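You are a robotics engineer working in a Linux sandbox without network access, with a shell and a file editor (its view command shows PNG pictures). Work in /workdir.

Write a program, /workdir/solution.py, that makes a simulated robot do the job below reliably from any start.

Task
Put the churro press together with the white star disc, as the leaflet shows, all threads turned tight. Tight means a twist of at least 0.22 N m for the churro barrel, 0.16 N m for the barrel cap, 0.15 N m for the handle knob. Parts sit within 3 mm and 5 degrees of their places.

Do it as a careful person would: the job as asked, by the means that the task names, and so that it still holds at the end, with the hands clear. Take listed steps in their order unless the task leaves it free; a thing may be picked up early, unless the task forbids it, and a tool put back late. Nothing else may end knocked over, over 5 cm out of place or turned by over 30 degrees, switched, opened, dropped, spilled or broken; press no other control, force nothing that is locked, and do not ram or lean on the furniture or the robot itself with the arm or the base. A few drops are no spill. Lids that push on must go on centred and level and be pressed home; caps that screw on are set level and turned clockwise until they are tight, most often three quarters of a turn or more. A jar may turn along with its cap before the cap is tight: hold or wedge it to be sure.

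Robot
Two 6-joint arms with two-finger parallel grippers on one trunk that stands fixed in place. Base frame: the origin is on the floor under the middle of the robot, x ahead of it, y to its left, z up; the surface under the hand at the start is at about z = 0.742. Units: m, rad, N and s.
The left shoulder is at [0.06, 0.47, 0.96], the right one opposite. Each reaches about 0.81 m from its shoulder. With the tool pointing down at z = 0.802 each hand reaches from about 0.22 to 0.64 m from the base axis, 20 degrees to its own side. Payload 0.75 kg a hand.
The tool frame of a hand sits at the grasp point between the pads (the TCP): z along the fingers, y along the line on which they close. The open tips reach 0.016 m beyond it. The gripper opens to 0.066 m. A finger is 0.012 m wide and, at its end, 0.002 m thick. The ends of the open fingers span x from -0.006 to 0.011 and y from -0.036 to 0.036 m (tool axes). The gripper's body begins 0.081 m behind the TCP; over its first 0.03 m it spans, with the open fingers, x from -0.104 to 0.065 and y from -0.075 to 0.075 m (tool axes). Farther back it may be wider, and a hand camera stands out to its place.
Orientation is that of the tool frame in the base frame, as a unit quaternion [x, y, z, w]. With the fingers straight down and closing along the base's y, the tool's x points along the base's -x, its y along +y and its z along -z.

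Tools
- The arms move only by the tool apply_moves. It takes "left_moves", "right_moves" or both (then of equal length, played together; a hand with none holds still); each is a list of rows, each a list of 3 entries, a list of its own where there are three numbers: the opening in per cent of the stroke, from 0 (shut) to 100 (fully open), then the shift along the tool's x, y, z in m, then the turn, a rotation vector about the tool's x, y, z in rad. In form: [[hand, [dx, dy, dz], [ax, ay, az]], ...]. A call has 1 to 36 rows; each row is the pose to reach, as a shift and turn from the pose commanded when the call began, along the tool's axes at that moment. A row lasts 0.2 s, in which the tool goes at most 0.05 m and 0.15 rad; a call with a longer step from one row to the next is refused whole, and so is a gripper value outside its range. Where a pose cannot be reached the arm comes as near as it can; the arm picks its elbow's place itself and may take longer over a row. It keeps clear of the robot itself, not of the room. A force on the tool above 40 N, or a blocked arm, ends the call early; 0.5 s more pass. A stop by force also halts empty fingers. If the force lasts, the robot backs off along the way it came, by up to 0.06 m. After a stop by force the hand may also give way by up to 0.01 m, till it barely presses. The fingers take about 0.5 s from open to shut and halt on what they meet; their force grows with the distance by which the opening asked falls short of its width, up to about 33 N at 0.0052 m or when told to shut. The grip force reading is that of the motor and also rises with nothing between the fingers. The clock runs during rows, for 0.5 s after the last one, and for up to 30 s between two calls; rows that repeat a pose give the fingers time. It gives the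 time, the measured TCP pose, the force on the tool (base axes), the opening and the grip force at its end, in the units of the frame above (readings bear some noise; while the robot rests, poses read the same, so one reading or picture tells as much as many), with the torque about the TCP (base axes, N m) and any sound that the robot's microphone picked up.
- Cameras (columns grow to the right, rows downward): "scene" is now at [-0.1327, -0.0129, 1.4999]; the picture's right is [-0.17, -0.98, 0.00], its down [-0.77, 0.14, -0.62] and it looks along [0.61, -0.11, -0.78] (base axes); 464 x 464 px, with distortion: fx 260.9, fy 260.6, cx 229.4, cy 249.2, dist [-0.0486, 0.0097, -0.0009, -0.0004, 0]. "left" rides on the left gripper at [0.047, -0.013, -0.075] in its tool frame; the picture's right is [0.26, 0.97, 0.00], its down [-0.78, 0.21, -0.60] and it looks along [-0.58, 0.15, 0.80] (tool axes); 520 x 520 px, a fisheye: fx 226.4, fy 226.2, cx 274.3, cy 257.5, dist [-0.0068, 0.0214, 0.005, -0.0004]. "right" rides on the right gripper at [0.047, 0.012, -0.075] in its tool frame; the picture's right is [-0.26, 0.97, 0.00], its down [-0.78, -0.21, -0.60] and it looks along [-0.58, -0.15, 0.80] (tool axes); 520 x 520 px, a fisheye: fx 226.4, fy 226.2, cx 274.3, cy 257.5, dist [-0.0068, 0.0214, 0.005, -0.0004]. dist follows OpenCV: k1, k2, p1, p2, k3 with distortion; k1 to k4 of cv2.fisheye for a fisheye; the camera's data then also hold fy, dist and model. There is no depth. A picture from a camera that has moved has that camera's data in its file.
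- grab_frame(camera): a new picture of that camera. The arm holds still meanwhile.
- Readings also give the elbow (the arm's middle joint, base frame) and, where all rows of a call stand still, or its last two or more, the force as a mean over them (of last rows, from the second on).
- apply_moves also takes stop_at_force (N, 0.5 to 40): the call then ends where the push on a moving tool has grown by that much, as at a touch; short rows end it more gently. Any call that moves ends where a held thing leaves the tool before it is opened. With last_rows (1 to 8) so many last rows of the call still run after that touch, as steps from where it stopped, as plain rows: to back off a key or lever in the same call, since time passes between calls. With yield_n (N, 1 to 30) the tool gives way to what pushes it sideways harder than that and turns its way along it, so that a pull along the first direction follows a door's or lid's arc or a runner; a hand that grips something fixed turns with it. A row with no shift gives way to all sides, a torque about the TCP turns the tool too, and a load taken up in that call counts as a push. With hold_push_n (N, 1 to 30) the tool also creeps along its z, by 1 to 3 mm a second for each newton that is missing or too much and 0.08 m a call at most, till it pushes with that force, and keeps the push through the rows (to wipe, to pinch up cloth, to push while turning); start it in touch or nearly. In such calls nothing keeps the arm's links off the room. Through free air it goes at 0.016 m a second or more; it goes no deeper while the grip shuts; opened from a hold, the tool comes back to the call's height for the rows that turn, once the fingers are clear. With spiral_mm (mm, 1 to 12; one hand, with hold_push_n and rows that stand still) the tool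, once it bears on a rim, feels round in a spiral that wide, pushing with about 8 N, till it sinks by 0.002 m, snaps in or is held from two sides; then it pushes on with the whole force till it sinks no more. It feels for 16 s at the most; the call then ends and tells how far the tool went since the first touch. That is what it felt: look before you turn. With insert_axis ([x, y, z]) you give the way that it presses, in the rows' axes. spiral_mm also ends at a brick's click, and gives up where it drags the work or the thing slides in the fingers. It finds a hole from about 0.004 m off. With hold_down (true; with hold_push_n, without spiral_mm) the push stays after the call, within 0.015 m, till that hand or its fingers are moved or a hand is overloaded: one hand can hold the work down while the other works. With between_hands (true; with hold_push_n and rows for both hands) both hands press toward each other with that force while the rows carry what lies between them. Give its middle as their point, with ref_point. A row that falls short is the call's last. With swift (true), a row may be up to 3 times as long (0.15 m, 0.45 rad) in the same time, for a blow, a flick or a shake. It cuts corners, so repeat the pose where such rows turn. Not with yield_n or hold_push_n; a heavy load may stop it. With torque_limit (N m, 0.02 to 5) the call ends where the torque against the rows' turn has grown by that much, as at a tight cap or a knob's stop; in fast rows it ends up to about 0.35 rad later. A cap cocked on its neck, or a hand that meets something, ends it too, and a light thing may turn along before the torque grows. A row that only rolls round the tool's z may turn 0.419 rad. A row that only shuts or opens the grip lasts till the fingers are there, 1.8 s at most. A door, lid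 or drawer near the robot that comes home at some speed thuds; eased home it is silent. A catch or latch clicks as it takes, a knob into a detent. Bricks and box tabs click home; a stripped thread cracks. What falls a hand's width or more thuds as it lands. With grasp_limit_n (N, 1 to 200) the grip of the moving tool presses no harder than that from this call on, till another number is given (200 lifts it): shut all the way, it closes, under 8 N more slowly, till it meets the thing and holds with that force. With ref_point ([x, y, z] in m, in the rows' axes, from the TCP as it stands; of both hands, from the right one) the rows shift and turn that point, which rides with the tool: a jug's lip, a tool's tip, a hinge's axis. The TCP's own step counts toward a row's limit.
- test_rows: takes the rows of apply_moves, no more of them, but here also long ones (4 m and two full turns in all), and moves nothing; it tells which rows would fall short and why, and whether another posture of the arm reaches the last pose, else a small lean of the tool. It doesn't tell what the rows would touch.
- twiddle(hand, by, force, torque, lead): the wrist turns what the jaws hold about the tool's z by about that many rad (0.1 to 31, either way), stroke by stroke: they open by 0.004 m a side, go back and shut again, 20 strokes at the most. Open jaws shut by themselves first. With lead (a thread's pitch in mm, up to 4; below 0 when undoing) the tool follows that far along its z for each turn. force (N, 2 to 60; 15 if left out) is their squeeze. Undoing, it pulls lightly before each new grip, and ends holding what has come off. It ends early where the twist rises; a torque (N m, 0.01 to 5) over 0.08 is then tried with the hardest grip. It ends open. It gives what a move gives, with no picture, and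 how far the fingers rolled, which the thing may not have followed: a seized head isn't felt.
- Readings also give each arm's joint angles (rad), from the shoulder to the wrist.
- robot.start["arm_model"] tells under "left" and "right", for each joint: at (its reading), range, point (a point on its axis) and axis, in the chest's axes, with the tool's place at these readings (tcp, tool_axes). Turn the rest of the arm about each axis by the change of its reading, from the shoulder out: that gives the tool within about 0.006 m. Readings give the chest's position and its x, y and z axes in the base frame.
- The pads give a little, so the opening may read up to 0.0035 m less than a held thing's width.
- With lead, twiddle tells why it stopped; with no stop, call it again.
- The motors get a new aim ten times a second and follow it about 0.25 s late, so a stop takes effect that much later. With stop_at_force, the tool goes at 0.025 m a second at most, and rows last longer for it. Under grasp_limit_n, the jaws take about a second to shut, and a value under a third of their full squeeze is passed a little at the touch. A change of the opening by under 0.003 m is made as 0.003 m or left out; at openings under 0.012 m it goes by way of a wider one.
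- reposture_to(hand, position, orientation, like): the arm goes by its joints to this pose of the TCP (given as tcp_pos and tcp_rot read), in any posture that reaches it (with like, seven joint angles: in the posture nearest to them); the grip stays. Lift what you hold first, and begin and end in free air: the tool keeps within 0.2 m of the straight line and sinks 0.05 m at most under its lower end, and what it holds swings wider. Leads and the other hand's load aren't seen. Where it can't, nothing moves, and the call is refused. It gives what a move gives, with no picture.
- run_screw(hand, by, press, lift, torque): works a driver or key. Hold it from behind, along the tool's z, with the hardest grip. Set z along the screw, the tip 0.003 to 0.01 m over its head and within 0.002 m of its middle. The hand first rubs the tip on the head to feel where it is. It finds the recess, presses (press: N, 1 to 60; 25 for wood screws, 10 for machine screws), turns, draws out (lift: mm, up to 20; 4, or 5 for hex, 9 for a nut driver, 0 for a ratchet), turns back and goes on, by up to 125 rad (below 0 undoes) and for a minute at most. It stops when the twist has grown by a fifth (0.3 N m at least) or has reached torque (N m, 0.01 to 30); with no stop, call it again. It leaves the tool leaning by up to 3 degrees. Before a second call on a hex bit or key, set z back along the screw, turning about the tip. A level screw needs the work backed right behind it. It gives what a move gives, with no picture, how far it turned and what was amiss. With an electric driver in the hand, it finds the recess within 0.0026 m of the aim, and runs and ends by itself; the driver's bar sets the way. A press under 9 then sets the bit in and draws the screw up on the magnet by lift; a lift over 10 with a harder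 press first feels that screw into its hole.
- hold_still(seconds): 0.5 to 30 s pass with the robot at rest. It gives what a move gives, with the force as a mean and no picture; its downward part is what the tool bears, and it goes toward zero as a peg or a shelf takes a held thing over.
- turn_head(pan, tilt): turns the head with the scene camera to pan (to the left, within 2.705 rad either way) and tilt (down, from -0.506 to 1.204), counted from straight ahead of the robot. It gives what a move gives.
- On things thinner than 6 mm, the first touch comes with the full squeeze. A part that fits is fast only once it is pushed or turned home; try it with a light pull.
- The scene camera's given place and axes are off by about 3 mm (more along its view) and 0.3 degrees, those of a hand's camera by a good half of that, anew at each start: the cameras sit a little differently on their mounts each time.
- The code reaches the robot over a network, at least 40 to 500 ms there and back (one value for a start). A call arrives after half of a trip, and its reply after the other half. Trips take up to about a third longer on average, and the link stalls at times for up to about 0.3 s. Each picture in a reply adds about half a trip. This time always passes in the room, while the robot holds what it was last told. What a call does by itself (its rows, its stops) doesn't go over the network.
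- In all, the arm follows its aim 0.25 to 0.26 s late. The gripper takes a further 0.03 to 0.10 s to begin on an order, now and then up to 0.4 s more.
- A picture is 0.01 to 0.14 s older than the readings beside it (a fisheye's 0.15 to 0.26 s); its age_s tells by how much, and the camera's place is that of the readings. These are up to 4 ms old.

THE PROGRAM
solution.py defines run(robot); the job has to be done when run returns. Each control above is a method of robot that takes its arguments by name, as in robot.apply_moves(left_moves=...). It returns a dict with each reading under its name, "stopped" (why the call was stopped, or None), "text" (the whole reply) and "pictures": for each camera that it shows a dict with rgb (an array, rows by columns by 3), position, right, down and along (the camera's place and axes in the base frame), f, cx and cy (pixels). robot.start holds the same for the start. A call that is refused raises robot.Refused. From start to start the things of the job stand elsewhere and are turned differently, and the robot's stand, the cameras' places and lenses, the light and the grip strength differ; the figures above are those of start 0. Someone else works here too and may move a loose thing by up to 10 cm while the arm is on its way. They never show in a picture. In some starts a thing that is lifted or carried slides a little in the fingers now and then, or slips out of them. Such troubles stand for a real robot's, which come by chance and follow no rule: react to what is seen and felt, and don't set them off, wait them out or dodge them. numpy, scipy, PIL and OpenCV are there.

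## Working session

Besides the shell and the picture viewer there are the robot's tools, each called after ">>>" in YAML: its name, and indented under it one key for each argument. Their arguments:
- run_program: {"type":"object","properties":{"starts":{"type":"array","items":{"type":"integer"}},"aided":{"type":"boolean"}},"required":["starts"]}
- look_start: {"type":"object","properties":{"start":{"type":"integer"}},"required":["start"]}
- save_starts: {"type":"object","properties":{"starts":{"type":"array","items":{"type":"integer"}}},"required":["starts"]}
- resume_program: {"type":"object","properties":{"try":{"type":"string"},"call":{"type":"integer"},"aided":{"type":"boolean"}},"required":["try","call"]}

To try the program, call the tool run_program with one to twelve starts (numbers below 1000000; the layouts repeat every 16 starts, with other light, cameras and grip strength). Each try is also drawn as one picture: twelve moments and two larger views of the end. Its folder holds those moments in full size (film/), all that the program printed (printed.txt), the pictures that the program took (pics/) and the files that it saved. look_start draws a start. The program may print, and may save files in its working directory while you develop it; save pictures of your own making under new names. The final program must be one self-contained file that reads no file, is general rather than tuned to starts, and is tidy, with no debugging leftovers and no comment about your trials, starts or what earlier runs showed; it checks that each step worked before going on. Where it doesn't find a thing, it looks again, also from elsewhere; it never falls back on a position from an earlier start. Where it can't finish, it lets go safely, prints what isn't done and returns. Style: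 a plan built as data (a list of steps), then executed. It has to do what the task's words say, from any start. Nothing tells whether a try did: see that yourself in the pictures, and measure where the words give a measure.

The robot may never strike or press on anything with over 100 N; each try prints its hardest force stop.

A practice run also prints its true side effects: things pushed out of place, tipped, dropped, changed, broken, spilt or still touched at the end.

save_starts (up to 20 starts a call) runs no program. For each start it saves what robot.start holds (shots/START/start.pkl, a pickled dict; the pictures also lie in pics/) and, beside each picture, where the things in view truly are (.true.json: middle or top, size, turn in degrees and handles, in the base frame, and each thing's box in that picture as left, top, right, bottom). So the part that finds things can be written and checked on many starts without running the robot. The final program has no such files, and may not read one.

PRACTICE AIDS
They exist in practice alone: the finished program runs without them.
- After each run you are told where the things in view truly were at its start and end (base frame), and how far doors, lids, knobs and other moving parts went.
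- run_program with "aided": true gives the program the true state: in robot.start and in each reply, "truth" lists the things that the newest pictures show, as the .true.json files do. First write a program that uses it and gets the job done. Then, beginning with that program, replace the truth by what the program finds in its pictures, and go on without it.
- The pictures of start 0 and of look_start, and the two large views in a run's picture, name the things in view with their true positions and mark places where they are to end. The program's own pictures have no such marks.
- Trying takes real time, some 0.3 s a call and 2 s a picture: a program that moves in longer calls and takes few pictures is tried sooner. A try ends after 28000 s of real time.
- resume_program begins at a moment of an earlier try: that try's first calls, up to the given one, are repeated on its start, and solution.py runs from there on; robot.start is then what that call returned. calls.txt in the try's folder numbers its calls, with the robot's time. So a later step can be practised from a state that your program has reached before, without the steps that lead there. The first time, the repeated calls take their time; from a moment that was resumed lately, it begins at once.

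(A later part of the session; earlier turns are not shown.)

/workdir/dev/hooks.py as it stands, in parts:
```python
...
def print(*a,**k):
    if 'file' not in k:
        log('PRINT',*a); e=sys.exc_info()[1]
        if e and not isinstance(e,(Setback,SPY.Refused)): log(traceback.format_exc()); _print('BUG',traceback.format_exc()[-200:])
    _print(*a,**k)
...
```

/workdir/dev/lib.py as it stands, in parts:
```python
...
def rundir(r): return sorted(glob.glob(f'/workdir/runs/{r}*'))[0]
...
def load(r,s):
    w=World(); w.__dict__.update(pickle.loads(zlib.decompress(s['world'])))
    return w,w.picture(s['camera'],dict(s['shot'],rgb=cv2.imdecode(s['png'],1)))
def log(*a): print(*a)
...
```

>>> run_program:
  starts: [60,61,62,63,64,65,66,67,68,69,70,71]
  aided: true

```text
start 60: the program ran to its end; ended at 885 s after 408 calls; force stops 0; side effects: none; picture: runs/047_start60/film.png
truly, at the start (base frame, m): churro press foot middle [0.561, -0.087, 0.766], turned -169.0 degrees; star disc middle [0.451, 0.121, 0.769], turned 88.0 degrees; sealing ring middle [0.366, 0.125, 0.768], turned 88.0 degrees; plunger middle [0.481, -0.318, 0.834], turned -7.0 degrees; cross handle middle [0.299, -0.149, 0.755], turned 112.0 degrees; churro barrel middle [0.586, -0.212, 0.775], turned 88.0 degrees; barrel cap middle [0.43, -0.132, 0.758], turned -154.0 degrees; handle knob middle [0.404, -0.057, 0.757], turned -132.0 degrees; disc board middle [0.451, 0.121, 0.757], turned -92.0 degrees; ribbon disc middle [0.536, 0.118, 0.769], turned 88.0 degrees; clamp bar middle [0.503, 0.248, 0.755], turned -87.0 degrees; hoof yoke middle [0.509, 0.323, 0.784], turned -87.0 degrees; wooden post middle [0.338, 0.42, 0.762], turned -87.0 degrees
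truly, at the end (base frame, m): churro press foot middle [0.308, -0.008, 0.766], turned 13.0 degrees; plunger middle [0.481, -0.318, 0.834], turned -7.0 degrees; cross handle middle [0.299, -0.149, 0.755], turned 112.0 degrees; churro barrel middle [0.308, -0.008, 0.836], turned -89.0 degrees; barrel cap middle [0.43, -0.132, 0.758], turned -154.0 degrees; handle knob middle [0.404, -0.057, 0.757], turned -132.0 degrees; wooden post middle [0.338, 0.42, 0.762], turned -87.0 degrees; wooden brace middle [0.322, 0.62, 0.757], turned -87.0 degrees; glide ring middle [0.325, 0.718, 0.752], turned 93.0 degrees; ham stand board middle [0.494, 0.573, 0.772], turned -87.0 degrees; hoof yoke middle [0.509, 0.323, 0.784], turned -87.0 degrees
tighten barrel: the left fingers missed the foot
tighten barrel: the left fingers missed the foot
tighten barrel: the left fingers missed the foot
tighten barrel: the left fingers missed the foot
done 5 calls 407

start 61: the program ran to its end; ended at 1373 s after 746 calls; force stops 0; side effects: none; picture: runs/047_start61/film.png
truly, at the start (base frame, m): churro press foot middle [0.467, -0.002, 0.756], turned -7.0 degrees; star disc middle [0.537, 0.139, 0.759], turned 106.0 degrees; sealing ring middle [0.455, 0.115, 0.758], turned 106.0 degrees; plunger middle [0.603, -0.18, 0.825], turned -19.0 degrees; cross handle middle [0.378, -0.005, 0.746], turned 87.0 degrees; churro barrel middle [0.624, 0.007, 0.765], turned -21.0 degrees; barrel cap middle [0.422, -0.149, 0.748], turned -67.0 degrees; handle knob middle [0.403, 0.245, 0.748], turned -29.0 degrees; disc board middle [0.537, 0.139, 0.747], turned -74.0 degrees; ribbon disc middle [0.619, 0.162, 0.759], turned 106.0 degrees; clamp bar middle [0.536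, 0.359, 0.745], turned -85.0 degrees
truly, at the end (base frame, m): churro press foot middle [0.329, -0.071, 0.756], turned 23.0 degrees; cross handle middle [0.329, -0.071, 0.924], turned 49.0 degrees; churro barrel middle [0.329, -0.071, 0.826], turned -76.0 degrees; barrel cap middle [0.329, -0.071, 0.888], turned 22.0 degrees; handle knob middle [0.329, -0.072, 0.94], turned -91.0 degrees; wooden post middle [0.366, 0.527, 0.752], turned -85.0 degrees; wooden brace middle [0.344, 0.726, 0.747], turned -85.0 degrees; hoof yoke middle [0.54, 0.435, 0.774], turned -85.0 degrees
truly, parts that move: brown pizza box inner wall turns from 90 (shut) to 0 (open) degrees: 0 at the start, 0 to 0 on the way, 0 at the end; brown pizza box right front ear turns from 90 (shut) to 0 (open) degrees: -0 at the start, -0 to -0 on the way, -0 at the end; brown pizza box wall top turns from 90 (shut) to 0 (open) degrees: -0 at the start, -0 to -0 on the way, -0 at the end
site foot: the left arm fell short: stopped in row 8 (left hand): the held thing left the tool; the commanded pose is now the measured one
put_on barrel: the left arm fell short: stopped in row 6 (left hand): the held thing left the tool; the commanded pose is now the measured one
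done 13 calls 745

start 62: the program ran to its end; ended at 1156 s after 639 calls; force stops 0; side effects: none; picture: runs/047_start62/film.png
truly, at the start (base frame, m): churro press foot middle [0.455, -0.005, 0.751], turned 98.0 degrees; star disc middle [0.49, 0.183, 0.754], turned 95.0 degrees; sealing ring middle [0.406, 0.175, 0.753], turned 95.0 degrees; plunger middle [0.504, -0.264, 0.819], turned -20.0 degrees; cross handle middle [0.326, -0.024, 0.74], turned 7.0 degrees; churro barrel middle [0.431, -0.14, 0.759], turned -83.0 degrees; barrel cap middle [0.624, -0.206, 0.743], turned -160.0 degrees; handle knob middle [0.469, 0.09, 0.742], turned 139.0 degrees; disc board middle [0.49, 0.183, 0.742], turned -85.0 degrees; ribbon disc middle [0.575, 0.191, 0.754], turned 95.0 degrees; clamp bar middle [0.519, 0.319, 0.74], turned -88.0 degrees; hoof yoke middle [0.527, 0.395, 0.769], turned -88.0 degrees
truly, at the end (base frame, m): churro press foot middle [0.329, -0.072, 0.751], turned 120.0 degrees; cross handle middle [0.329, -0.073, 0.918], turned 49.0 degrees; churro barrel middle [0.329, -0.072, 0.821], turned -99.0 degrees; barrel cap middle [0.329, -0.072, 0.882], turned -101.0 degrees; handle knob middle [0.329, -0.073, 0.935], turned 109.0 degrees; wooden post middle [0.359, 0.497, 0.747], turned -88.0 degrees; wooden brace middle [0.349, 0.697, 0.742], turned -88.0 degrees; hoof yoke middle [0.527, 0.395, 0.769], turned -88.0 degrees; ham stand board middle [0.52, 0.645, 0.757], turned -88.0 degrees
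truly, parts that move: brown pizza box inner wall turns from 90 (shut) to 0 (open) degrees: 0 at the start, 0 to 0 on the way, 0 at the end; brown pizza box wall top turns from 90 (shut) to 0 (open) degrees: -0 at the start, -0 to -0 on the way, -0 at the end; brown pizza box right front ear turns from 90 (shut) to 0 (open) degrees: -0 at the start, -0 to -0 on the way, -0 at the end; brown pizza box front wall turns from 90 (shut) to 0 (open) degrees: -0 at the start, -0 to -0 on the way, -0 at the end
done 13 calls 638

start 63: the program ran to its end; ended at 1077 s after 632 calls; force stops 0; side effects: none; picture: runs/047_start63/film.png
truly, at the start (base frame, m): churro press foot middle [0.515, 0.191, 0.766], turned -177.0 degrees; star disc middle [0.485, 0.309, 0.769], turned 110.0 degrees; sealing ring middle [0.405, 0.28, 0.768], turned 110.0 degrees; plunger middle [0.486, -0.152, 0.835], turned 79.0 degrees; cross handle middle [0.532, -0.038, 0.756], turned -99.0 degrees; churro barrel middle [0.361, 0.049, 0.775], turned 74.0 degrees; barrel cap middle [0.404, -0.073, 0.758], turned 147.0 degrees; handle knob middle [0.51, 0.094, 0.758], turned 4.0 degrees; disc board middle [0.485, 0.309, 0.757], turned -70.0 degrees; ribbon disc middle [0.565, 0.337, 0.769], turned 110.0 degrees; clamp bar middle [0.473, 0.442, 0.755], turned -83.0 degrees; hoof yoke middle [0.474, 0.518, 0.784], turned -83.0 degrees
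truly, at the end (base frame, m): churro press foot middle [0.323, -0.072, 0.766], turned 162.0 degrees; plunger middle [0.323, -0.071, 0.863], turned 132.0 degrees; cross handle middle [0.323, -0.071, 0.934], turned -131.0 degrees; churro barrel middle [0.323, -0.072, 0.836], turned 139.0 degrees; barrel cap middle [0.323, -0.072, 0.898], turned 145.0 degrees; handle knob middle [0.323, -0.071, 0.95], turned -4.0 degrees; wooden post middle [0.297, 0.604, 0.762], turned -83.0 degrees; hoof yoke middle [0.474, 0.518, 0.784], turned -83.0 degrees; clamp bar middle [0.473, 0.442, 0.755], turned -83.0 degrees; wooden brace middle [0.269, 0.802, 0.757], turned -83.0 degrees; brown pizza box right front ear middle [0.542, -0.553, 0.75], turned to -0.0 degrees (shut 90.0, open 0.0); ham stand board middle [0.444, 0.766, 0.773], turned -83.0 degrees
truly, parts that move: brown pizza box right front ear turns from 90 (shut) to 0 (open) degrees: -0 at the start, -0 to -0 on the way, -0 at the end; brown pizza box inner wall turns from 90 (shut) to 0 (open) degrees: 0 at the start, 0 to 0 on the way, 0 at the end; brown pizza box wall top turns from 90 (shut) to 0 (open) degrees: -0 at the start, -0 to -0 on the way, -0 at the end; brown pizza box front wall turns from 90 (shut) to 0 (open) degrees: -0 at the start, -0 to -0 on the way, -0 at the end
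done 13 calls 631

start 64: the program ran to its end; ended at 1274 s after 713 calls; force stops 0; side effects: none; picture: runs/047_start64/film.png
truly, at the start (base frame, m): churro press foot middle [0.478, -0.168, 0.752], turned 139.0 degrees; star disc middle [0.315, 0.17, 0.755], turned 88.0 degrees; sealing ring middle [0.231, 0.174, 0.754], turned 88.0 degrees; plunger middle [0.297, -0.03, 0.82], turned 10.0 degrees; cross handle middle [0.386, 0.04, 0.741], turned 152.0 degrees; churro barrel middle [0.61, -0.282, 0.761], turned 114.0 degrees; barrel cap middle [0.304, -0.178, 0.744], turned 12.0 degrees; handle knob middle [0.383, -0.163, 0.743], turned -68.0 degrees; ribbon disc middle [0.4, 0.166, 0.755], turned 88.0 degrees; disc board middle [0.315, 0.17, 0.743], turned -92.0 degrees; clamp bar middle [0.446, 0.289, 0.741], turned -92.0 degrees; leaflet middle [0.704, 0.053, 0.866], turned -87.0 degrees; hoof yoke middle [0.458, 0.364, 0.77], turned -92.0 degrees
truly, at the end (base frame, m): churro press foot middle [0.318, -0.074, 0.752], turned 117.0 degrees; cross handle middle [0.318, -0.073, 0.919], turned 50.0 degrees; churro barrel middle [0.318, -0.074, 0.822], turned -86.0 degrees; barrel cap middle [0.318, -0.074, 0.883], turned 88.0 degrees; handle knob middle [0.318, -0.073, 0.936], turned -5.0 degrees; wooden post middle [0.297, 0.476, 0.748], turned -92.0 degrees; wooden brace middle [0.3, 0.676, 0.743], turned -92.0 degrees; brown pizza box right front ear middle [0.36, -0.705, 0.735], turned to -0.0 degrees (shut 90.0, open 0.0); ham stand board middle [0.467, 0.613, 0.758], turned -92.0 degrees; hoof yoke middle [0.458, 0.364, 0.77], turned -92.0 degrees; brown pizza box inner wall middle [0.472, -0.656, 0.735], turned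 to 0.0 degrees (shut 90.0, open 0.0); glide ring middle [0.313, 0.774, 0.738], turned 88.0 degrees; brown pizza box wall top middle [0.471, -0.683, 0.735], turned to -0.0 degrees (shut 90.0, open 0.0); brown pizza box front wall middle [0.47, -0.71, 0.735], turned to -0.0 degrees (shut 90.0, open 0.0)
truly, parts that move: brown pizza box right front ear turns from 90 (shut) to 0 (open) degrees: -0 at the start, -0 to -0 on the way, -0 at the end; brown pizza box inner wall turns from 90 (shut) to 0 (open) degrees: 0 at the start, 0 to 0 on the way, 0 at the end; brown pizza box wall top turns from 90 (shut) to 0 (open) degrees: -0 at the start, -0 to -0 on the way, -0 at the end; brown pizza box left front ear turns from 90 (shut) to 0 (open) degrees: -0 at the start, -0 to -0 on the way, -0 at the end; brown pizza box front wall turns from 90 (shut) to 0 (open) degrees: -0 at the start, -0 to -0 on the way, -0 at the end
tighten barrel: the left arm fell short: it took another posture
done 13 calls 712

start 65: the program ran to its end; ended at 1357 s after 635 calls; force stops 0; side effects: none; picture: runs/047_start65/film.png
truly, at the start (base frame, m): churro press foot middle [0.586, -0.044, 0.749], turned -85.0 degrees; star disc middle [0.412, 0.283, 0.752], turned 76.0 degrees; sealing ring middle [0.33, 0.303, 0.751], turned 76.0 degrees; plunger middle [0.474, -0.045, 0.818], turned 49.0 degrees; cross handle middle [0.366, -0.054, 0.739], turned -50.0 degrees; churro barrel middle [0.548, 0.058, 0.758], turned -178.0 degrees; barrel cap middle [0.395, 0.126, 0.741], turned -55.0 degrees; handle knob middle [0.532, 0.151, 0.741], turned -9.0 degrees; disc board middle [0.412, 0.283, 0.74], turned -104.0 degrees; ribbon disc middle [0.495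, 0.262, 0.752], turned 76.0 degrees; clamp bar middle [0.519, 0.388, 0.738], turned -90.0 degrees; hoof yoke middle [0.529, 0.463, 0.767], turned -90.0 degrees; leaflet middle [0.764, 0.086, 0.864], turned -92.0 degrees; wooden post middle [0.365, 0.57, 0.745], turned -90.0 degrees
truly, at the end (base frame, m): churro press foot middle [0.32, -0.08, 0.749], turned 113.0 degrees; plunger middle [0.32, -0.08, 0.846], turned 43.0 degrees; cross handle middle [0.32, -0.08, 0.917], turned -131.0 degrees; churro barrel middle [0.32, -0.08, 0.819], turned -31.0 degrees; barrel cap middle [0.32, -0.08, 0.881], turned 150.0 degrees; handle knob middle [0.32, -0.08, 0.934], turned 97.0 degrees; wooden post middle [0.365, 0.57, 0.745], turned -90.0 degrees; brown pizza box right front ear middle [0.466, -0.608, 0.733], turned to -0.0 degrees (shut 90.0, open 0.0); wooden brace middle [0.361, 0.77, 0.74], turned -90.0 degrees; hoof yoke middle [0.529, 0.463, 0.767], turned -90.0 degrees
truly, parts that move: brown pizza box right front ear turns from 90 (shut) to 0 (open) degrees: -0 at the start, -0 to -0 on the way, -0 at the end; brown pizza box inner wall turns from 90 (shut) to 0 (open) degrees: 0 at the start, 0 to 0 on the way, 0 at the end; brown pizza box wall top turns from 90 (shut) to 0 (open) degrees: -0 at the start, -0 to -0 on the way, -0 at the end
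done 13 calls 634

start 66: the program ran to its end; ended at 1473 s after 851 calls; force stops 0; side effects: none; picture: runs/047_start66/film.png
truly, at the start (base frame, m): churro press foot middle [0.464, 0.131, 0.763], turned 174.0 degrees; star disc middle [0.393, 0.275, 0.766], turned 92.0 degrees; sealing ring middle [0.308, 0.271, 0.765], turned 92.0 degrees; plunger middle [0.356, 0.097, 0.831], turned -86.0 degrees; cross handle middle [0.555, -0.039, 0.752], turned -176.0 degrees; churro barrel middle [0.334, -0.097, 0.772], turned 70.0 degrees; barrel cap middle [0.597, 0.122, 0.755], turned -77.0 degrees; handle knob middle [0.445, 0.388, 0.755], turned 168.0 degrees; ribbon disc middle [0.478, 0.279, 0.766], turned 92.0 degrees; clamp bar middle [0.48, 0.455, 0.752], turned -83.0 degrees; disc board middle [0.393, 0.275, 0.754], turned -88.0 degrees; hoof yoke middle [0.481, 0.53, 0.781], turned -83.0 degrees; wooden post middle [0.305, 0.617, 0.759], turned -83.0 degrees; leaflet middle [0.785, 0.24, 0.878], turned -79.0 degrees
truly, at the end (base frame, m): churro press foot middle [0.336, -0.066, 0.763], turned 150.0 degrees; cross handle middle [0.335, -0.066, 0.93], turned 50.0 degrees; churro barrel middle [0.336, -0.066, 0.833], turned -58.0 degrees; barrel cap middle [0.336, -0.066, 0.894], turned 107.0 degrees; handle knob middle [0.336, -0.066, 0.947], turned 162.0 degrees; wooden post middle [0.305, 0.617, 0.759], turned -83.0 degrees; hoof yoke middle [0.481, 0.53, 0.781], turned -83.0 degrees; clamp bar middle [0.48, 0.455, 0.752], turned -83.0 degrees; disc board middle [0.397, 0.273, 0.754], turned -87.0 degrees; wooden brace middle [0.277, 0.815, 0.754], turned -83.0 degrees; brown pizza box right front ear middle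 [0.549, -0.54, 0.747], turned to -0.0 degrees (shut 90.0, open 0.0)
truly, parts that move: brown pizza box right front ear turns from 90 (shut) to 0 (open) degrees: -0 at the start, -0 to -0 on the way, -0 at the end; brown pizza box inner wall turns from 90 (shut) to 0 (open) degrees: 0 at the start, 0 to 0 on the way, 0 at the end; brown pizza box wall top turns from 90 (shut) to 0 (open) degrees: -0 at the start, -0 to -0 on the way, -0 at the end
site foot: the knob is not where it should be
square_up plunger: the fingers do not find the flats of the plunger's square
done 13 calls 850

start 67: the program ran to its end; ended at 1461 s after 666 calls; force stops 0; side effects: none; picture: runs/047_start67/film.png
truly, at the start (base frame, m): churro press foot middle [0.568, -0.169, 0.752], turned 168.0 degrees; star disc middle [0.509, 0.162, 0.755], turned 85.0 degrees; sealing ring middle [0.424, 0.169, 0.754], turned 85.0 degrees; plunger middle [0.504, -0.264, 0.82], turned -18.0 degrees; cross handle middle [0.586, 0.035, 0.741], turned 61.0 degrees; churro barrel middle [0.367, -0.172, 0.76], turned 170.0 degrees; barrel cap middle [0.388, -0.007, 0.744], turned -96.0 degrees; handle knob middle [0.451, -0.086, 0.743], turned 177.0 degrees; disc board middle [0.509, 0.162, 0.743], turned -95.0 degrees; clamp bar middle [0.515, 0.262, 0.741], turned -89.0 degrees
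truly, at the end (base frame, m): churro press foot middle [0.289, -0.082, 0.752], turned -139.0 degrees; plunger middle [0.289, -0.081, 0.848], turned 37.0 degrees; cross handle middle [0.289, -0.081, 0.919], turned -141.0 degrees; churro barrel middle [0.289, -0.082, 0.822], turned -111.0 degrees; barrel cap middle [0.289, -0.082, 0.883], turned -64.0 degrees; handle knob middle [0.289, -0.081, 0.936], turned 179.0 degrees; wooden post middle [0.356, 0.44, 0.748], turned -89.0 degrees; wooden brace middle [0.347, 0.64, 0.743], turned -89.0 degrees; glide ring middle [0.355, 0.738, 0.738], turned 91.0 degrees; ham stand board middle [0.518, 0.587, 0.758], turned -89.0 degrees
truly, parts that move: brown pizza box inner wall turns from 90 (shut) to 0 (open) degrees: 0 at the start, 0 to 0 on the way, 0 at the end
put_on barrel: the barrel is not where it should be
done 13 calls 665

start 68: the program ran to its end; ended at 1268 s after 673 calls; force stops 0; side effects: none; picture: runs/047_start68/film.png
truly, at the start (base frame, m): churro press foot middle [0.445, 0.068, 0.76], turned 9.0 degrees; star disc middle [0.437, 0.236, 0.763], turned 90.0 degrees; sealing ring middle [0.352, 0.236, 0.762], turned 90.0 degrees; plunger middle [0.647, -0.116, 0.828], turned -59.0 degrees; cross handle middle [0.407, -0.213, 0.749], turned 31.0 degrees; churro barrel middle [0.443, -0.091, 0.769], turned -159.0 degrees; barrel cap middle [0.618, 0.081, 0.752], turned 178.0 degrees; handle knob middle [0.597, 0.166, 0.752], turned -11.0 degrees; disc board middle [0.437, 0.236, 0.751], turned -90.0 degrees; ribbon disc middle [0.522, 0.236, 0.763], turned 90.0 degrees; clamp bar middle [0.531, 0.384, 0.749], turned -86.0 degrees
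truly, at the end (base frame, m): churro press foot middle [0.347, -0.044, 0.76], turned -52.0 degrees; cross handle middle [0.347, -0.043, 0.927], turned 100.0 degrees; churro barrel middle [0.347, -0.044, 0.83], turned -164.0 degrees; barrel cap middle [0.347, -0.044, 0.891], turned -126.0 degrees; handle knob middle [0.347, -0.044, 0.944], turned -4.0 degrees; wooden post middle [0.363, 0.554, 0.756], turned -86.0 degrees; wooden brace middle [0.345, 0.753, 0.751], turned -86.0 degrees; hoof yoke middle [0.535, 0.459, 0.778], turned -86.0 degrees
truly, parts that move: brown pizza box inner wall turns from 90 (shut) to 0 (open) degrees: 0 at the start, 0 to 0 on the way, 0 at the end; brown pizza box wall top turns from 90 (shut) to 0 (open) degrees: -0 at the start, -0 to -0 on the way, -0 at the end
put_on barrel: the barrel seems to have been moved
done 13 calls 672

start 69: the program ran to its end; ended at 1209 s after 698 calls; force stops 0; side effects: none; picture: runs/047_start69/film.png
truly, at the start (base frame, m): churro press foot middle [0.576, -0.242, 0.76], turned 58.0 degrees; star disc middle [0.671, 0.154, 0.763], turned 59.0 degrees; sealing ring middle [0.598, 0.198, 0.762], turned 59.0 degrees; plunger middle [0.648, -0.139, 0.828], turned 63.0 degrees; cross handle middle [0.453, -0.097, 0.749], turned 111.0 degrees; churro barrel middle [0.546, 0.056, 0.768], turned -86.0 degrees; barrel cap middle [0.36, -0.051, 0.752], turned 39.0 degrees; handle knob middle [0.432, 0.017, 0.751], turned -117.0 degrees; disc board middle [0.671, 0.154, 0.751], turned -121.0 degrees; ribbon disc middle [0.743, 0.11, 0.763], turned 59.0 degrees; brown pizza box inner wall middle [0.253, -0.573, 0.743], turned to 0.0 degrees (shut 90.0, open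 0.0)
truly, at the end (base frame, m): churro press foot middle [0.322, -0.091, 0.76], turned 52.0 degrees; plunger middle [0.322, -0.091, 0.856], turned 136.0 degrees; cross handle middle [0.321, -0.091, 0.927], turned 50.0 degrees; churro barrel middle [0.322, -0.091, 0.83], turned 144.0 degrees; barrel cap middle [0.322, -0.091, 0.891], turned 130.0 degrees; handle knob middle [0.321, -0.091, 0.944], turned -110.0 degrees; brown pizza box inner wall middle [0.253, -0.573, 0.743], turned to 0.0 degrees (shut 90.0, open 0.0); brown pizza box wall top middle [0.236, -0.594, 0.743], turned to -0.0 degrees (shut 90.0, open 0.0); brown pizza box front wall middle [0.218, -0.615, 0.743], turned to -0.0 degrees (shut 90.0, open 0.0); brown pizza box right front ear middle [0.135, -0.541, 0.743], turned to -0.0 degrees (shut 90.0, open 0.0); brown pizza box left front ear middle [0.303, -0.685, 0.743], turned to -0.0 degrees (shut 90.0, open 0.0); brown pizza box middle [0.142, -0.702, 0.743], turned 139.0 degrees; brown pizza box right side middle [0.059, -0.63, 0.743], turned to 0.0 degrees (shut 90.0, open 0.0); brown pizza box left side middle [0.226, -0.774, 0.743], turned to 0.0 degrees (shut 90.0, open 0.0)
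truly, parts that move: brown pizza box inner wall turns from 90 (shut) to 0 (open) degrees: 0 at the start, 0 to 0 on the way, 0 at the end; brown pizza box wall top turns from 90 (shut) to 0 (open) degrees: -0 at the start, -0 to -0 on the way, -0 at the end; brown pizza box front wall turns from 90 (shut) to 0 (open) degrees: -0 at the start, -0 to -0 on the way, -0 at the end; brown pizza box right front ear turns from 90 (shut) to 0 (open) degrees: -0 at the start, -0 to -0 on the way, -0 at the end; brown pizza box left front ear turns from 90 (shut) to 0 (open) degrees: -0 at the start, -0 to -0 on the way, -0 at the end; brown pizza box right side turns from 90 (shut) to 0 (open) degrees: 0 at the start, 0 to 0 on the way, 0 at the end; brown pizza box left side turns from 90 (shut) to 0 (open) degrees: 0 at the start, 0 to 0 on the way, 0 at the end
put_on knob: the knob is not where it should be
done 13 calls 697

start 70: the program ran to its end; ended at 1131 s after 636 calls; force stops 0; side effects: none; picture: runs/047_start70/film.png
truly, at the start (base frame, m): churro press foot middle [0.58, 0.179, 0.765], turned -148.0 degrees; star disc middle [0.509, 0.339, 0.768], turned 98.0 degrees; sealing ring middle [0.425, 0.327, 0.767], turned 98.0 degrees; plunger middle [0.307, 0.027, 0.834], turned 86.0 degrees; cross handle middle [0.456, -0.17, 0.755], turned 143.0 degrees; churro barrel middle [0.432, 0.048, 0.774], turned 18.0 degrees; barrel cap middle [0.488, -0.068, 0.757], turned 73.0 degrees; handle knob middle [0.603, -0.02, 0.757], turned 13.0 degrees; disc board middle [0.509, 0.339, 0.756], turned -82.0 degrees; ribbon disc middle [0.593, 0.35, 0.768], turned 98.0 degrees; clamp bar middle [0.509, 0.431, 0.754], turned -85.0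 degrees; hoof yoke middle [0.512, 0.507, 0.783], turned -85.0 degrees
truly, at the end (base frame, m): churro press foot middle [0.343, -0.062, 0.765], turned 150.0 degrees; cross handle middle [0.343, -0.063, 0.933], turned -132.0 degrees; churro barrel middle [0.343, -0.062, 0.835], turned 99.0 degrees; barrel cap middle [0.343, -0.062, 0.897], turned -171.0 degrees; handle knob middle [0.343, -0.063, 0.949], turned 119.0 degrees; wooden post middle [0.337, 0.598, 0.761], turned -85.0 degrees; hoof yoke middle [0.512, 0.507, 0.783], turned -85.0 degrees; clamp bar middle [0.509, 0.431, 0.754], turned -85.0 degrees; wooden brace middle [0.314, 0.797, 0.756], turned -85.0 degrees
truly, parts that move: brown pizza box inner wall turns from 90 (shut) to 0 (open) degrees: 0 at the start, 0 to 0 on the way, 0 at the end; brown pizza box wall top turns from 90 (shut) to 0 (open) degrees: -0 at the start, -0 to -0 on the way, -0 at the end; brown pizza box right front ear turns from 90 (shut) to 0 (open) degrees: -0 at the start, -0 to -0 on the way, -0 at the end; brown pizza box front wall turns from 90 (shut) to 0 (open) degrees: -0 at the start, -0 to -0 on the way, -0 at the end
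done 13 calls 635

start 71: the program ran to its end; ended at 1237 s after 706 calls; force stops 0; side effects: none; picture: runs/047_start71/film.png
truly, at the start (base frame, m): churro press foot middle [0.551, 0.116, 0.751], turned -4.0 degrees; star disc middle [0.452, 0.271, 0.754], turned 102.0 degrees; sealing ring middle [0.368, 0.254, 0.753], turned 102.0 degrees; plunger middle [0.385, -0.16, 0.819], turned 24.0 degrees; cross handle middle [0.362, -0.044, 0.74], turned 148.0 degrees; churro barrel middle [0.505, -0.096, 0.76], turned 36.0 degrees; barrel cap middle [0.444, 0.055, 0.743], turned -98.0 degrees; handle knob middle [0.566, 0.004, 0.742], turned 37.0 degrees; clamp bar middle [0.51, 0.387, 0.74], turned -92.0 degrees; hoof yoke middle [0.522, 0.461, 0.769], turned -92.0 degrees; disc board middle [0.452, 0.271, 0.742], turned -78.0 degrees; ribbon disc middle [0.535, 0.288, 0.754], turned 102.0 degrees; wooden post middle [0.361, 0.573, 0.747], turned -92.0 degrees; ham stand board middle [0.53, 0.711, 0.757], turned -92.0 degrees; leaflet middle [0.752, 0.129, 0.866], turned -81.0 degrees
truly, at the end (base frame, m): churro press foot middle [0.325, -0.06, 0.751], turned -25.0 degrees; plunger middle [0.325, -0.06, 0.847], turned 46.0 degrees; cross handle middle [0.324, -0.059, 0.918], turned -130.0 degrees; churro barrel middle [0.325, -0.06, 0.821], turned -80.0 degrees; barrel cap middle [0.325, -0.06, 0.882], turned -6.0 degrees; handle knob middle [0.324, -0.06, 0.935], turned 174.0 degrees; wooden post middle [0.361, 0.573, 0.747], turned -92.0 degrees; brown pizza box right front ear middle [0.429, -0.607, 0.734], turned to -0.0 degrees (shut 90.0, open 0.0); hoof yoke middle [0.522, 0.461, 0.769], turned -92.0 degrees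; wooden brace middle [0.362, 0.774, 0.742], turned -92.0 degrees; brown pizza box right side middle [0.425, -0.724, 0.734], turned to 0.0 degrees (shut 90.0, open 0.0); clamp bar middle [0.51, 0.387, 0.74], turned -92.0 degrees
truly, parts that move: brown pizza box right front ear turns from 90 (shut) to 0 (open) degrees: -0 at the start, -0 to -0 on the way, -0 at the end; brown pizza box right side turns from 90 (shut) to 0 (open) degrees: 0 at the start, 0 to 0 on the way, 0 at the end; brown pizza box inner wall turns from 90 (shut) to 0 (open) degrees: 0 at the start, 0 to 0 on the way, 0 at the end; brown pizza box wall top turns from 90 (shut) to 0 (open) degrees: -0 at the start, -0 to -0 on the way, -0 at the end
put_on barrel: the barrel is not where it should be
done 13 calls 705
```

```bash
cd /workdir && ./pr 047_start60 6 1 | head -50; cd dev; cat cl.py
```

```text
219 see r foot:0.90[3 -3 0] barr:0.86[3 -2 0]
219 depth [-0.22 -0.04 27.53] 26.9 barrel [0.308, -0.008, 0.836] yaw -89.0 tilt 0 foot [0.308, -0.008, 0.766] yaw 13.0 tilt 0
220 STEP 5 tighten barrel t 459.9 real 567
220 STEADY foot
225 see l foot:0.89[4 -2 1] barr:0.87[3 -2 -1]
227 see l foot:0.87[4 -2 1] barr:0.92[3 -2 -1]
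233 PRINT tighten barrel: the left fingers missed the foot
275 =  survey hand[2 -2 -0] knob[3 -3 -0]
275 STEP 5 tighten barrel t 588.0 real 659
275 STEADY foot
280 see l foot:0.88[3 -2 -0] barr:0.90[3 -2 -1]
282 see l foot:0.87[3 -2 -0] barr:0.91[3 -2 -2]
290 PRINT tighten barrel: the left fingers missed the foot
330 =  survey hand[2 -2 -1] knob[3 -2 -0]
330 STEP 5 tighten barrel t 715.4 real 761
330 STEADY foot
335 see l foot:0.85[3 -2 -0] barr:0.90[2 -2 -2]
337 see l foot:0.87[3 -2 -0] barr:0.91[2 -2 -2]
345 PRINT tighten barrel: the left fingers missed the foot
385 =  survey hand[2 -1 -1] knob[3 -2 -1]
385 STEP 5 tighten barrel t 841.7 real 852
385 STEADY foot
390 see l foot:0.83[3 -2 -1] barr:0.91[2 -2 -2]
392 see l foot:0.87[3 -2 -1] barr:0.92[2 -2 -2]
399 PRINT tighten barrel: the left fingers missed the foot
407 PRINT done 5 calls 407
"""cl.py run from to [side]"""
from lib import *
C=pickle.load(open(rundir(sys.argv[1])+'/calls.pkl','rb'))
for n,k,a,r in C:
    if int(sys.argv[2])<=n<=int(sys.argv[3]) and 't' in r and k!='grab_frame':
        m=a.get('left_moves') or a.get('right_moves') or []
        print(n,r['t'],'L' if 'left_moves' in a else 'R' if m else k[:4],len(m),*[f"| {r[s+'_tcp_pos']} q5 {r[s+'_joint angles'][6]} op {r[s+'_opening']} g {r[s+'_grip_force']} F {r[s+'_wrist_force']} Tz {r[s+'_torque'][2]}".replace(', ',' ') for s in (sys.argv[4:] or SIDES)])
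```

```bash
cd /workdir/dev; python cl.py 047_start60 226 235 left;  python cl.py 047_start60 288 291 left; python cl.py 047_start60 344 346 left; sed -n 1,148p ../src/b_shapes.py | sed -n 85,148p; cat > t_.py <<'E'
from lib import *
import glob,re
for d in sorted(glob.glob('/workdir/runs/04[37]_*')+glob.glob('/workdir/runs/037_*')):
    C=pickle.load(open(d+'/calls.pkl','rb')); o=[]
    for l in open(d+'/log.txt'):
        if 'STEADY' in l:
            n0=int(l.split()[0])
            for n,k,a,r in C:
                if n>n0 and 'left_moves' in a and a['left_moves'][0][0]==0: o.append(f"{l.split()[2]} {r['left_opening']*1e3:.1f} g{r['left_grip_force']:.0f}"); break
    print(d[-11:],*o)
E
python t_.py
```

```text
226 471.7 L 8 | [0.2694 0.0337 0.8083] q5 -0.012 op 0.0659 g 0.1 F [-2.6 3.3 2.9] Tz 0.06
228 473.8 L 13 | [0.2661 0.0462 0.8031] q5 -0.003 op 0.0659 g 0.1 F [2.9 -5.7 -2.6] Tz 0.04
229 474.8 L 27 | [0.2661 0.0462 0.8031] q5 -0.003 op 0.0659 g 0.0 F [3.5 -4.7 -2.3] Tz -0.01
230 475.8 L 27 | [0.2661 0.0462 0.8031] q5 -0.003 op 0.0659 g 0.0 F [3.0 -5.3 -2.4] Tz 0.03
231 476.8 L 27 | [0.2661 0.0462 0.8031] q5 -0.003 op 0.0659 g 0.1 F [3.1 -4.7 -2.2] Tz 0.07
232 477.9 L 27 | [0.2661 0.0462 0.8031] q5 -0.003 op 0.0659 g 0.1 F [4.0 -5.4 -2.6] Tz 0.01
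233 479.9 L 4 | [0.266 0.0464 0.803] q5 -0.003 op 0.0 g 18.1 F [2.5 -4.1 -4.5] Tz 0.1
234 480.9 R 1 | [0.266 0.0464 0.803] q5 -0.003 op 0.0 g 18.2 F [2.6 -4.0 -4.2] Tz 0.1
235 482.1 L 2 | [0.2489 0.0712 0.8171] q5 -0.005 op 0.0 g 18.4 F [2.0 -2.8 -5.7] Tz -0.04
288 612.9 L 29 | [0.2657 0.0531 0.8032] q5 0.002 op 0.0655 g 0.1 F [3.5 -5.1 -3.4] Tz 0.04
289 614.0 L 29 | [0.2657 0.0531 0.8032] q5 0.002 op 0.0655 g 0.1 F [3.8 -5.8 -2.7] Tz 0.05
290 616.0 L 4 | [0.2654 0.0529 0.8032] q5 0.007 op 0.0 g 19.6 F [3.2 -3.7 -2.9] Tz 0.09
291 617.0 R 1 | [0.2654 0.0529 0.8032] q5 0.007 op 0.0 g 19.3 F [4.6 -3.9 -3.3] Tz 0.06
344 741.2 L 31 | [0.2627 0.0569 0.8072] q5 -0.007 op 0.0659 g 0.1 F [2.3 -3.4 -5.2] Tz 0.0
345 743.3 L 4 | [0.2616 0.0564 0.8075] q5 -0.007 op 0.0 g 17.5 F [1.5 -4.1 -2.6] Tz 0.04
346 744.3 R 1 | [0.2616 0.0564 0.8075] q5 -0.007 op 0.0 g 17.2 F [2.6 -3.6 -2.1] Tz 0.06
    return milled(colour, [(0, 0, 0, bottom), (half_length, half_width, 0.1, bottom),
                           (half_length, half_width, 0.1, top), (0, 0, 0, top)])


@dataclass
class Kind:
    """What is known of a part beforehand."""
    shape: Shape
    colour: str
    rests: tuple            # the leans of its axis at which it can lie, the usual one first
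    symmetry: float = 0.0   # the turn about its axis after which it looks the same; 0 if round
    width: float = 0.0      # between the fingers
    grips: tuple = ()       # heights on its axis at which the pads may take it
    bite: float = 5 * MM    # how far the fingertips reach beyond that point
    wall: float = 0.0       # if it is taken by its wall, how far that is from the axis
    overhang: float = 0.0   # if it is long, how far from the axis it may be taken as well
    wobble: float = 1.0     # how freely it swings between the fingers
    steepest: float = np.pi  # the greatest tilt of a hold at which the open fingers get past it
    rough: float = 0.35 * MM  # how far its true outline may lie from the shape's

    def period(self, tilt):
        """The turn about the upright after which it looks the same, when it lies at that lean."""
        return self.symmetry if abs(np.cos(tilt)) > 0.98 or self.symmetry else 2 * np.pi

    def resting(self, tilt):
        """The pose in which it lies at that lean, with its middle over the origin."""
        pose = turn("x", tilt) @ shift(*-self.shape.middle)
        return shift(z=-carry(pose, self.shape.points)[:, 2].min()) @ pose


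COLOURS = ("red", "blue", "yellow", "white", "steel", "dark", "wood", "green", "other")
DISC_PROFILE = [(0, 0), (24.8, 0), (24.8, 5.6), (0, 5.6)]
BOARD_HALF, BOARD_HEIGHT = (125 * MM, 40 * MM), 8 * MM
PEDESTALS = MM * np.array([(-85, 0, 18), (0, 0, 18), (85, 0, 18)])
FLANGE = (13 * MM, 22 * MM)
SQUARE = (149.7 * MM, 163.7 * MM)
SQUARE_HALF = 4.3 * MM

KINDS = {
    "board": Kind(Shape(block("wood", 125, 40, 0, 8)), "wood", (0,), np.pi),
    "ribbon disc": Kind(Shape(turned("yellow", DISC_PROFILE, (2,))), "yellow", (0,)),
    "star disc": Kind(Shape(turned("white", DISC_PROFILE, (2,))), "white", (0,), 0, 49.6 * MM, (2 * MM,), 2.5 * MM),
    "ring": Kind(Shape(turned("blue", [(18, 0), (24.7, 0), (24.7, 3.5), (18, 3.5)])),
                 "blue", (0,), 0, 6.7 * MM, (2 * MM,), 2.5 * MM, 21.35 * MM, wobble=3),
    "foot": Kind(Shape(turned("red", [(32, 0), (35.3, 0), (28.8, 11.5), (28.8, 35.7), (25.7, 35.7), (25.7, 17.5),
                                      (17.7, 17.5), (17.7, 14), (25, 14)])),
                 "red", (0, 100 * DEG, np.pi), 0, 57.6 * MM, (26 * MM,), 8 * MM, steepest=95 * DEG),
    "barrel": Kind(Shape(turned("steel", [(22, 0), (24.7, 0), (24.7, 15), (28, 15), (28, 19), (25, 19), (25, 120),
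                                          (22, 120)])),
                   "steel", (92 * DEG, 0, np.pi), 0, 50 * MM, (100 * MM, 75 * MM, 45 * MM), 12 * MM),
    "plunger": Kind(Shape(turned("white", [(0, 0), (21.2, 0), (21.2, 11.2), (0, 11.2)], (2,)),
                          turned("steel", [(0, 6), (6.15, 6), (6.15, 149.7), (4.8, 149.7), (4.8, 163.7), (3, 163.7),
                                           (3, 172.7), (0, 172.7)], (2,))),
                    "white", (0, 96.5 * DEG), 0, 12.3 * MM, (137 * MM,), 8 * MM),
    "cap": Kind(Shape(turned("red", [(25.5, 0), (28.5, 0), (28.85, 13.6), (11.6, 13.6), (11.6, 20), (6.8, 20),
                                     (6.8, 11), (25.5, 11)], (2, 4, 5))),
                "red", (0, np.pi / 2, np.pi), 0, 57.6 * MM, (7 * MM,)),
    "handle": Kind(Shape(milled("red", [(4.6, 4.6, 0.1, 0), (48.5, 9.5, 1, 0), (50, 11, 1.6, 1.5), (50, 11, 1.6, 12.8),
                                        (48.5, 9.5, 1, 14.3), (4.6, 4.6, 0.1, 14.3)], (5,))),
                   "red", (0, np.pi / 2), np.pi, 22 * MM, (7 * MM,), overhang=36 * MM),
    "knob": Kind(Shape(turned("dark", [(0, 0), (10, 0), (10, 5), (12, 5), (13.4, 7), (13.4, 16.5), (11.8, 19), (0, 19)],
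                              (6,))),
                 "dark", (0, np.pi / 2, np.pi), 0, 26.5 * MM, (9.5 * MM,), wobble=0.15, rough=0.55 * MM),
}
037_start32 foot 56.3 g33 barrel 48.5 g33 barrel 48.5 g33 handle 21.0 g33 handle 20.8 g33
037_start33 foot 56.2 g27 barrel 48.0 g28 barrel 47.2 g26 handle 21.1 g28 handle 21.1 g28
037_start34 foot 56.9 g23 barrel 48.6 g24 barrel 48.6 g24 handle 20.9 g24 handle 20.9 g24
037_start35 foot 54.6 g32 barrel 48.4 g33 barrel 48.4 g33
037_start37 foot 56.8 g22 barrel 48.1 g22 barrel 47.0 g20 handle 20.9 g22 handle 20.9 g22
037_start39 foot 56.3 g32 barrel 48.5 g33 barrel 47.4 g30 handle 20.9 g33 handle 20.7 g33
037_start42
037_start43 foot 56.7 g33 barrel 48.4 g32 barrel 48.4 g32 handle 20.8 g33 handle 20.8 g33
037_start44 foot 57.0 g33 barrel 48.5 g33 barrel 48.5 g33 handle 21.0 g33 handle 20.8 g33
037_start45 foot 56.0 g28 barrel 48.0 g28 barrel 48.3 g29 barrel 48.3 g29 barrel 47.7 g28 handle 20.8 g29 handle 20.8 g29
037_start46 foot 56.4 g33 barrel 48.5 g33 barrel 48.5 g33 barrel 47.2 g29 handle 21.1 g33 handle 20.8 g33
037_start47 foot 56.6 g33 barrel 48.5 g33 barrel 48.5 g33 handle 20.7 g32 handle 20.7 g33
043_start48 foot 56.8 g24 barrel 48.6 g24 barrel 48.6 g24 handle 21.1 g25 handle 21.1 g24
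043_start49 foot 56.9 g20 barrel 48.6 g20 barrel 48.6 g20 handle 21.2 g20 handle 20.9 g20
043_start50 foot 56.2 g31 barrel 47.5 g30 barrel 46.6 g28 handle 20.9 g31 handle 20.9 g31
043_start51 foot 54.1 g32 barrel 48.6 g32 barrel 48.4 g32 handle 20.9 g32 handle 20.9 g32
043_start52 foot 56.3 g33 barrel 48.3 g33 barrel 48.5 g33 handle 21.0 g34 handle 20.8 g33
043_start53 foot 56.3 g32 barrel 48.6 g32 barrel 47.2 g31 handle 20.9 g32 handle 20.9 g32
043_start54 foot 56.8 g33 barrel 48.7 g33 barrel 48.4 g32 handle 20.7 g33 handle 20.7 g33
043_start55 foot 56.3 g21 foot 56.4 g21 foot 56.2 g21 foot 56.1 g21
043_start56 foot 56.4 g32 barrel 48.6 g32 barrel 47.7 g29 handle 21.0 g32 handle 20.7 g32
043_start57 foot 56.8 g30 barrel 48.5 g29 barrel 47.1 g24 handle 20.9 g29 handle 20.9 g29
043_start58 foot 56.6 g24 barrel 48.8 g23 barrel 47.4 g20 handle 21.1 g23 handle 21.1 g23
043_start59 foot 56.8 g20 barrel 48.8 g20 barrel 48.8 g19 handle 21.2 g19 handle 21.2 g20
047_start60 foot 0.0 g18 foot 0.0 g20 foot 0.0 g18 foot 0.0 g19
047_start61 foot 56.1 g22 barrel 48.5 g21 barrel 48.5 g22 handle 20.9 g22 handle 20.9 g22
047_start62 foot 56.1 g33 barrel 48.2 g33 barrel 47.2 g30 handle 20.8 g33 handle 20.8 g33
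047_start63 foot 56.2 g33 barrel 48.5 g33 barrel 47.8 g30 handle 20.8 g33 handle 20.8 g33
047_start64 foot 56.1 g33 foot 56.1 g33 barrel 48.3 g33 barrel 47.3 g30 handle 20.7 g33 handle 20.7 g34
047_start65 foot 56.6 g33 barrel 47.3 g32 barrel 47.1 g32 handle 20.8 g33 handle 20.8 g32
047_start66 foot 55.9 g33 barrel 48.6 g33 barrel 48.6 g33 handle 20.8 g33 handle 20.8 g33
047_start67 foot 56.8 g26 barrel 48.6 g26 barrel 48.4 g25 handle 20.9 g27 handle 20.9 g26
047_start68 foot 56.7 g33 barrel 48.6 g33 barrel 48.6 g33 handle 20.8 g33 handle 20.8 g33
047_start69 foot 56.6 g22 barrel 48.3 g22 barrel 47.9 g20 handle 20.9 g22 handle 20.9 g22
047_start70 foot 56.3 g33 barrel 48.3 g34 barrel 47.3 g30 handle 21.0 g33 handle 20.6 g33
047_start71 foot 55.8 g33 barrel 48.4 g33 barrel 48.4 g33 handle 21.1 g33 handle 20.7 g33
```

```bash
cd /workdir/dev; cat > t_.py <<'E'
from lib import *
C=pickle.load(open(rundir('047_start60')+'/calls.pkl','rb'))
for n,k,a,r in C:
    if n in (228,229): print(n,r['text'].split('truth')[0][:1500],r['stopped'])
E
python t_.py; grep -E "^(22[0-9]|23[0-3]) " ../runs/047_start60/log.txt | cut -c1-300
```

```text
228 t: 473.8
left_tcp_pos: [0.2661, 0.0462, 0.8031]
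left_tcp_rot: [0.44, 0.754, -0.257, 0.414]
left_wrist_force: [2.9, -5.7, -2.6]
left_torque: [0.2, 0.27, 0.04]
left_opening: 0.0659
left_grip_force: 0.1
left_joint angles: [1.138, 0.52, 0.0, 2.279, 0.073, -0.674, -0.003]
left_elbow: [0.1442, 0.2879, 1.1907]
left hand out of reach, approached as far as the arm can: row 3 (row 3: the arm would meet the robot's body; short by 0.007 m and 0.0 rad)
right_tcp_pos: [0.3086, -0.0098, 0.9679]
right_tcp_rot: [0.953, 0.302, -0.003, 0.009]
right_wrist_force: [-1.8, -1.8, -3.1]
right_torque: [0.16, 0.01, -0.01]
right_opening: 0.0597
right_grip_force: 0.0
right_joint angles: [1.079, 0.635, 0.0, 0.929, -0.009, 1.592, -2.677]
right_elbow: [0.167, -0.2711, 1.1658]
left joints allow a turn about the tool's z of: [0.0, -0.349]
chest position: [-0.0, 0.0001, 0.96]
chest axes: [[1.0, 0.0, 0.0], [0.0, 1.0, 0.0], [0.0, 0.0, 1.0]]
head pan, tilt: [0.0, 0.901] None
229 t: 474.8
left_tcp_pos: [0.2661, 0.0462, 0.8031]
left_tcp_rot: [0.441, 0.754, -0.257, 0.413]
left_wrist_force: [3.5, -4.7, -2.3]
left_torque: [0.22, 0.28, -0.01]
left_opening: 0.0659
left_grip_force: 0.0
left_joint angles: [1.138, 0.52, 0.0, 2.279, 0.073, -0.674, -0.003]
left_elbow: [0.1442, 0.2879, 1.1907]
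left hand out of reach, approached as far as the arm can: row 1 (row 1: the arm would meet the robot's body; short by 0.031 m and 0.017 rad)
right_tcp_pos: [0.3086, -0.0098, 0.9679]
right_tcp_rot: [0.953, 0.302, -0.003, 0.009]
right_wrist_force: [-1.6, -3.1, -2.4]
right_torque: [0.17, -0.04, 0.0]
right_opening: 0.0597
right_grip_force: 0.1
right_joint angles: [1.079, 0.635, 0.0, 0.929, -0.009, 1.592, -2.677]
right_elbow: [0.167, -0.2711, 1.1658]
left joints allow a turn about the tool's z of: [0.0, -0.349]
chest position: [-0.0, 0.0001, 0.96]
chest axes: [[1.0, 0.0, 0.0], [0.0, 1.0, 0.0], [0.0, 0.0, 1.0]]
head pan, tilt: [0.0, 0.901] None
220 MARK 5
220 STEP 5 tighten barrel t 459.9 real 567
220 STEADY foot
225   see l h748.8 foot:0.89[4 -2 1] barr:0.87[3 -2 -1]
226   > apply_moves left hand out of reach, approached as far as the arm can: row 2 (row 2: the arm would meet the robot's body; short by 0.008 m and 0.0 rad)
227   see l h748.8 foot:0.87[4 -2 1] barr:0.92[3 -2 -1]
228   > apply_moves left hand out of reach, approached as far as the arm can: row 3 (row 3: the arm would meet the robot's body; short by 0.007 m and 0.0 rad)
229   > apply_moves left hand out of reach, approached as far as the arm can: row 1 (row 1: the arm would meet the robot's body; short by 0.031 m and 0.017 rad)
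230   > apply_moves left hand out of reach, approached as far as the arm can: row 1 (row 1: the arm would meet the robot's body; short by 0.029 m and 0.017 rad)
231   > apply_moves left hand out of reach, approached as far as the arm can: row 1 (row 1: the arm would meet the robot's body; short by 0.03 m and 0.017 rad)
232   > apply_moves left hand out of reach, approached as far as the arm can: row 1 (row 1: the arm would meet the robot's body; short by 0.03 m and 0.017 rad)
233 PRINT tighten barrel: the left fingers missed the foot
233 RECOVER
```

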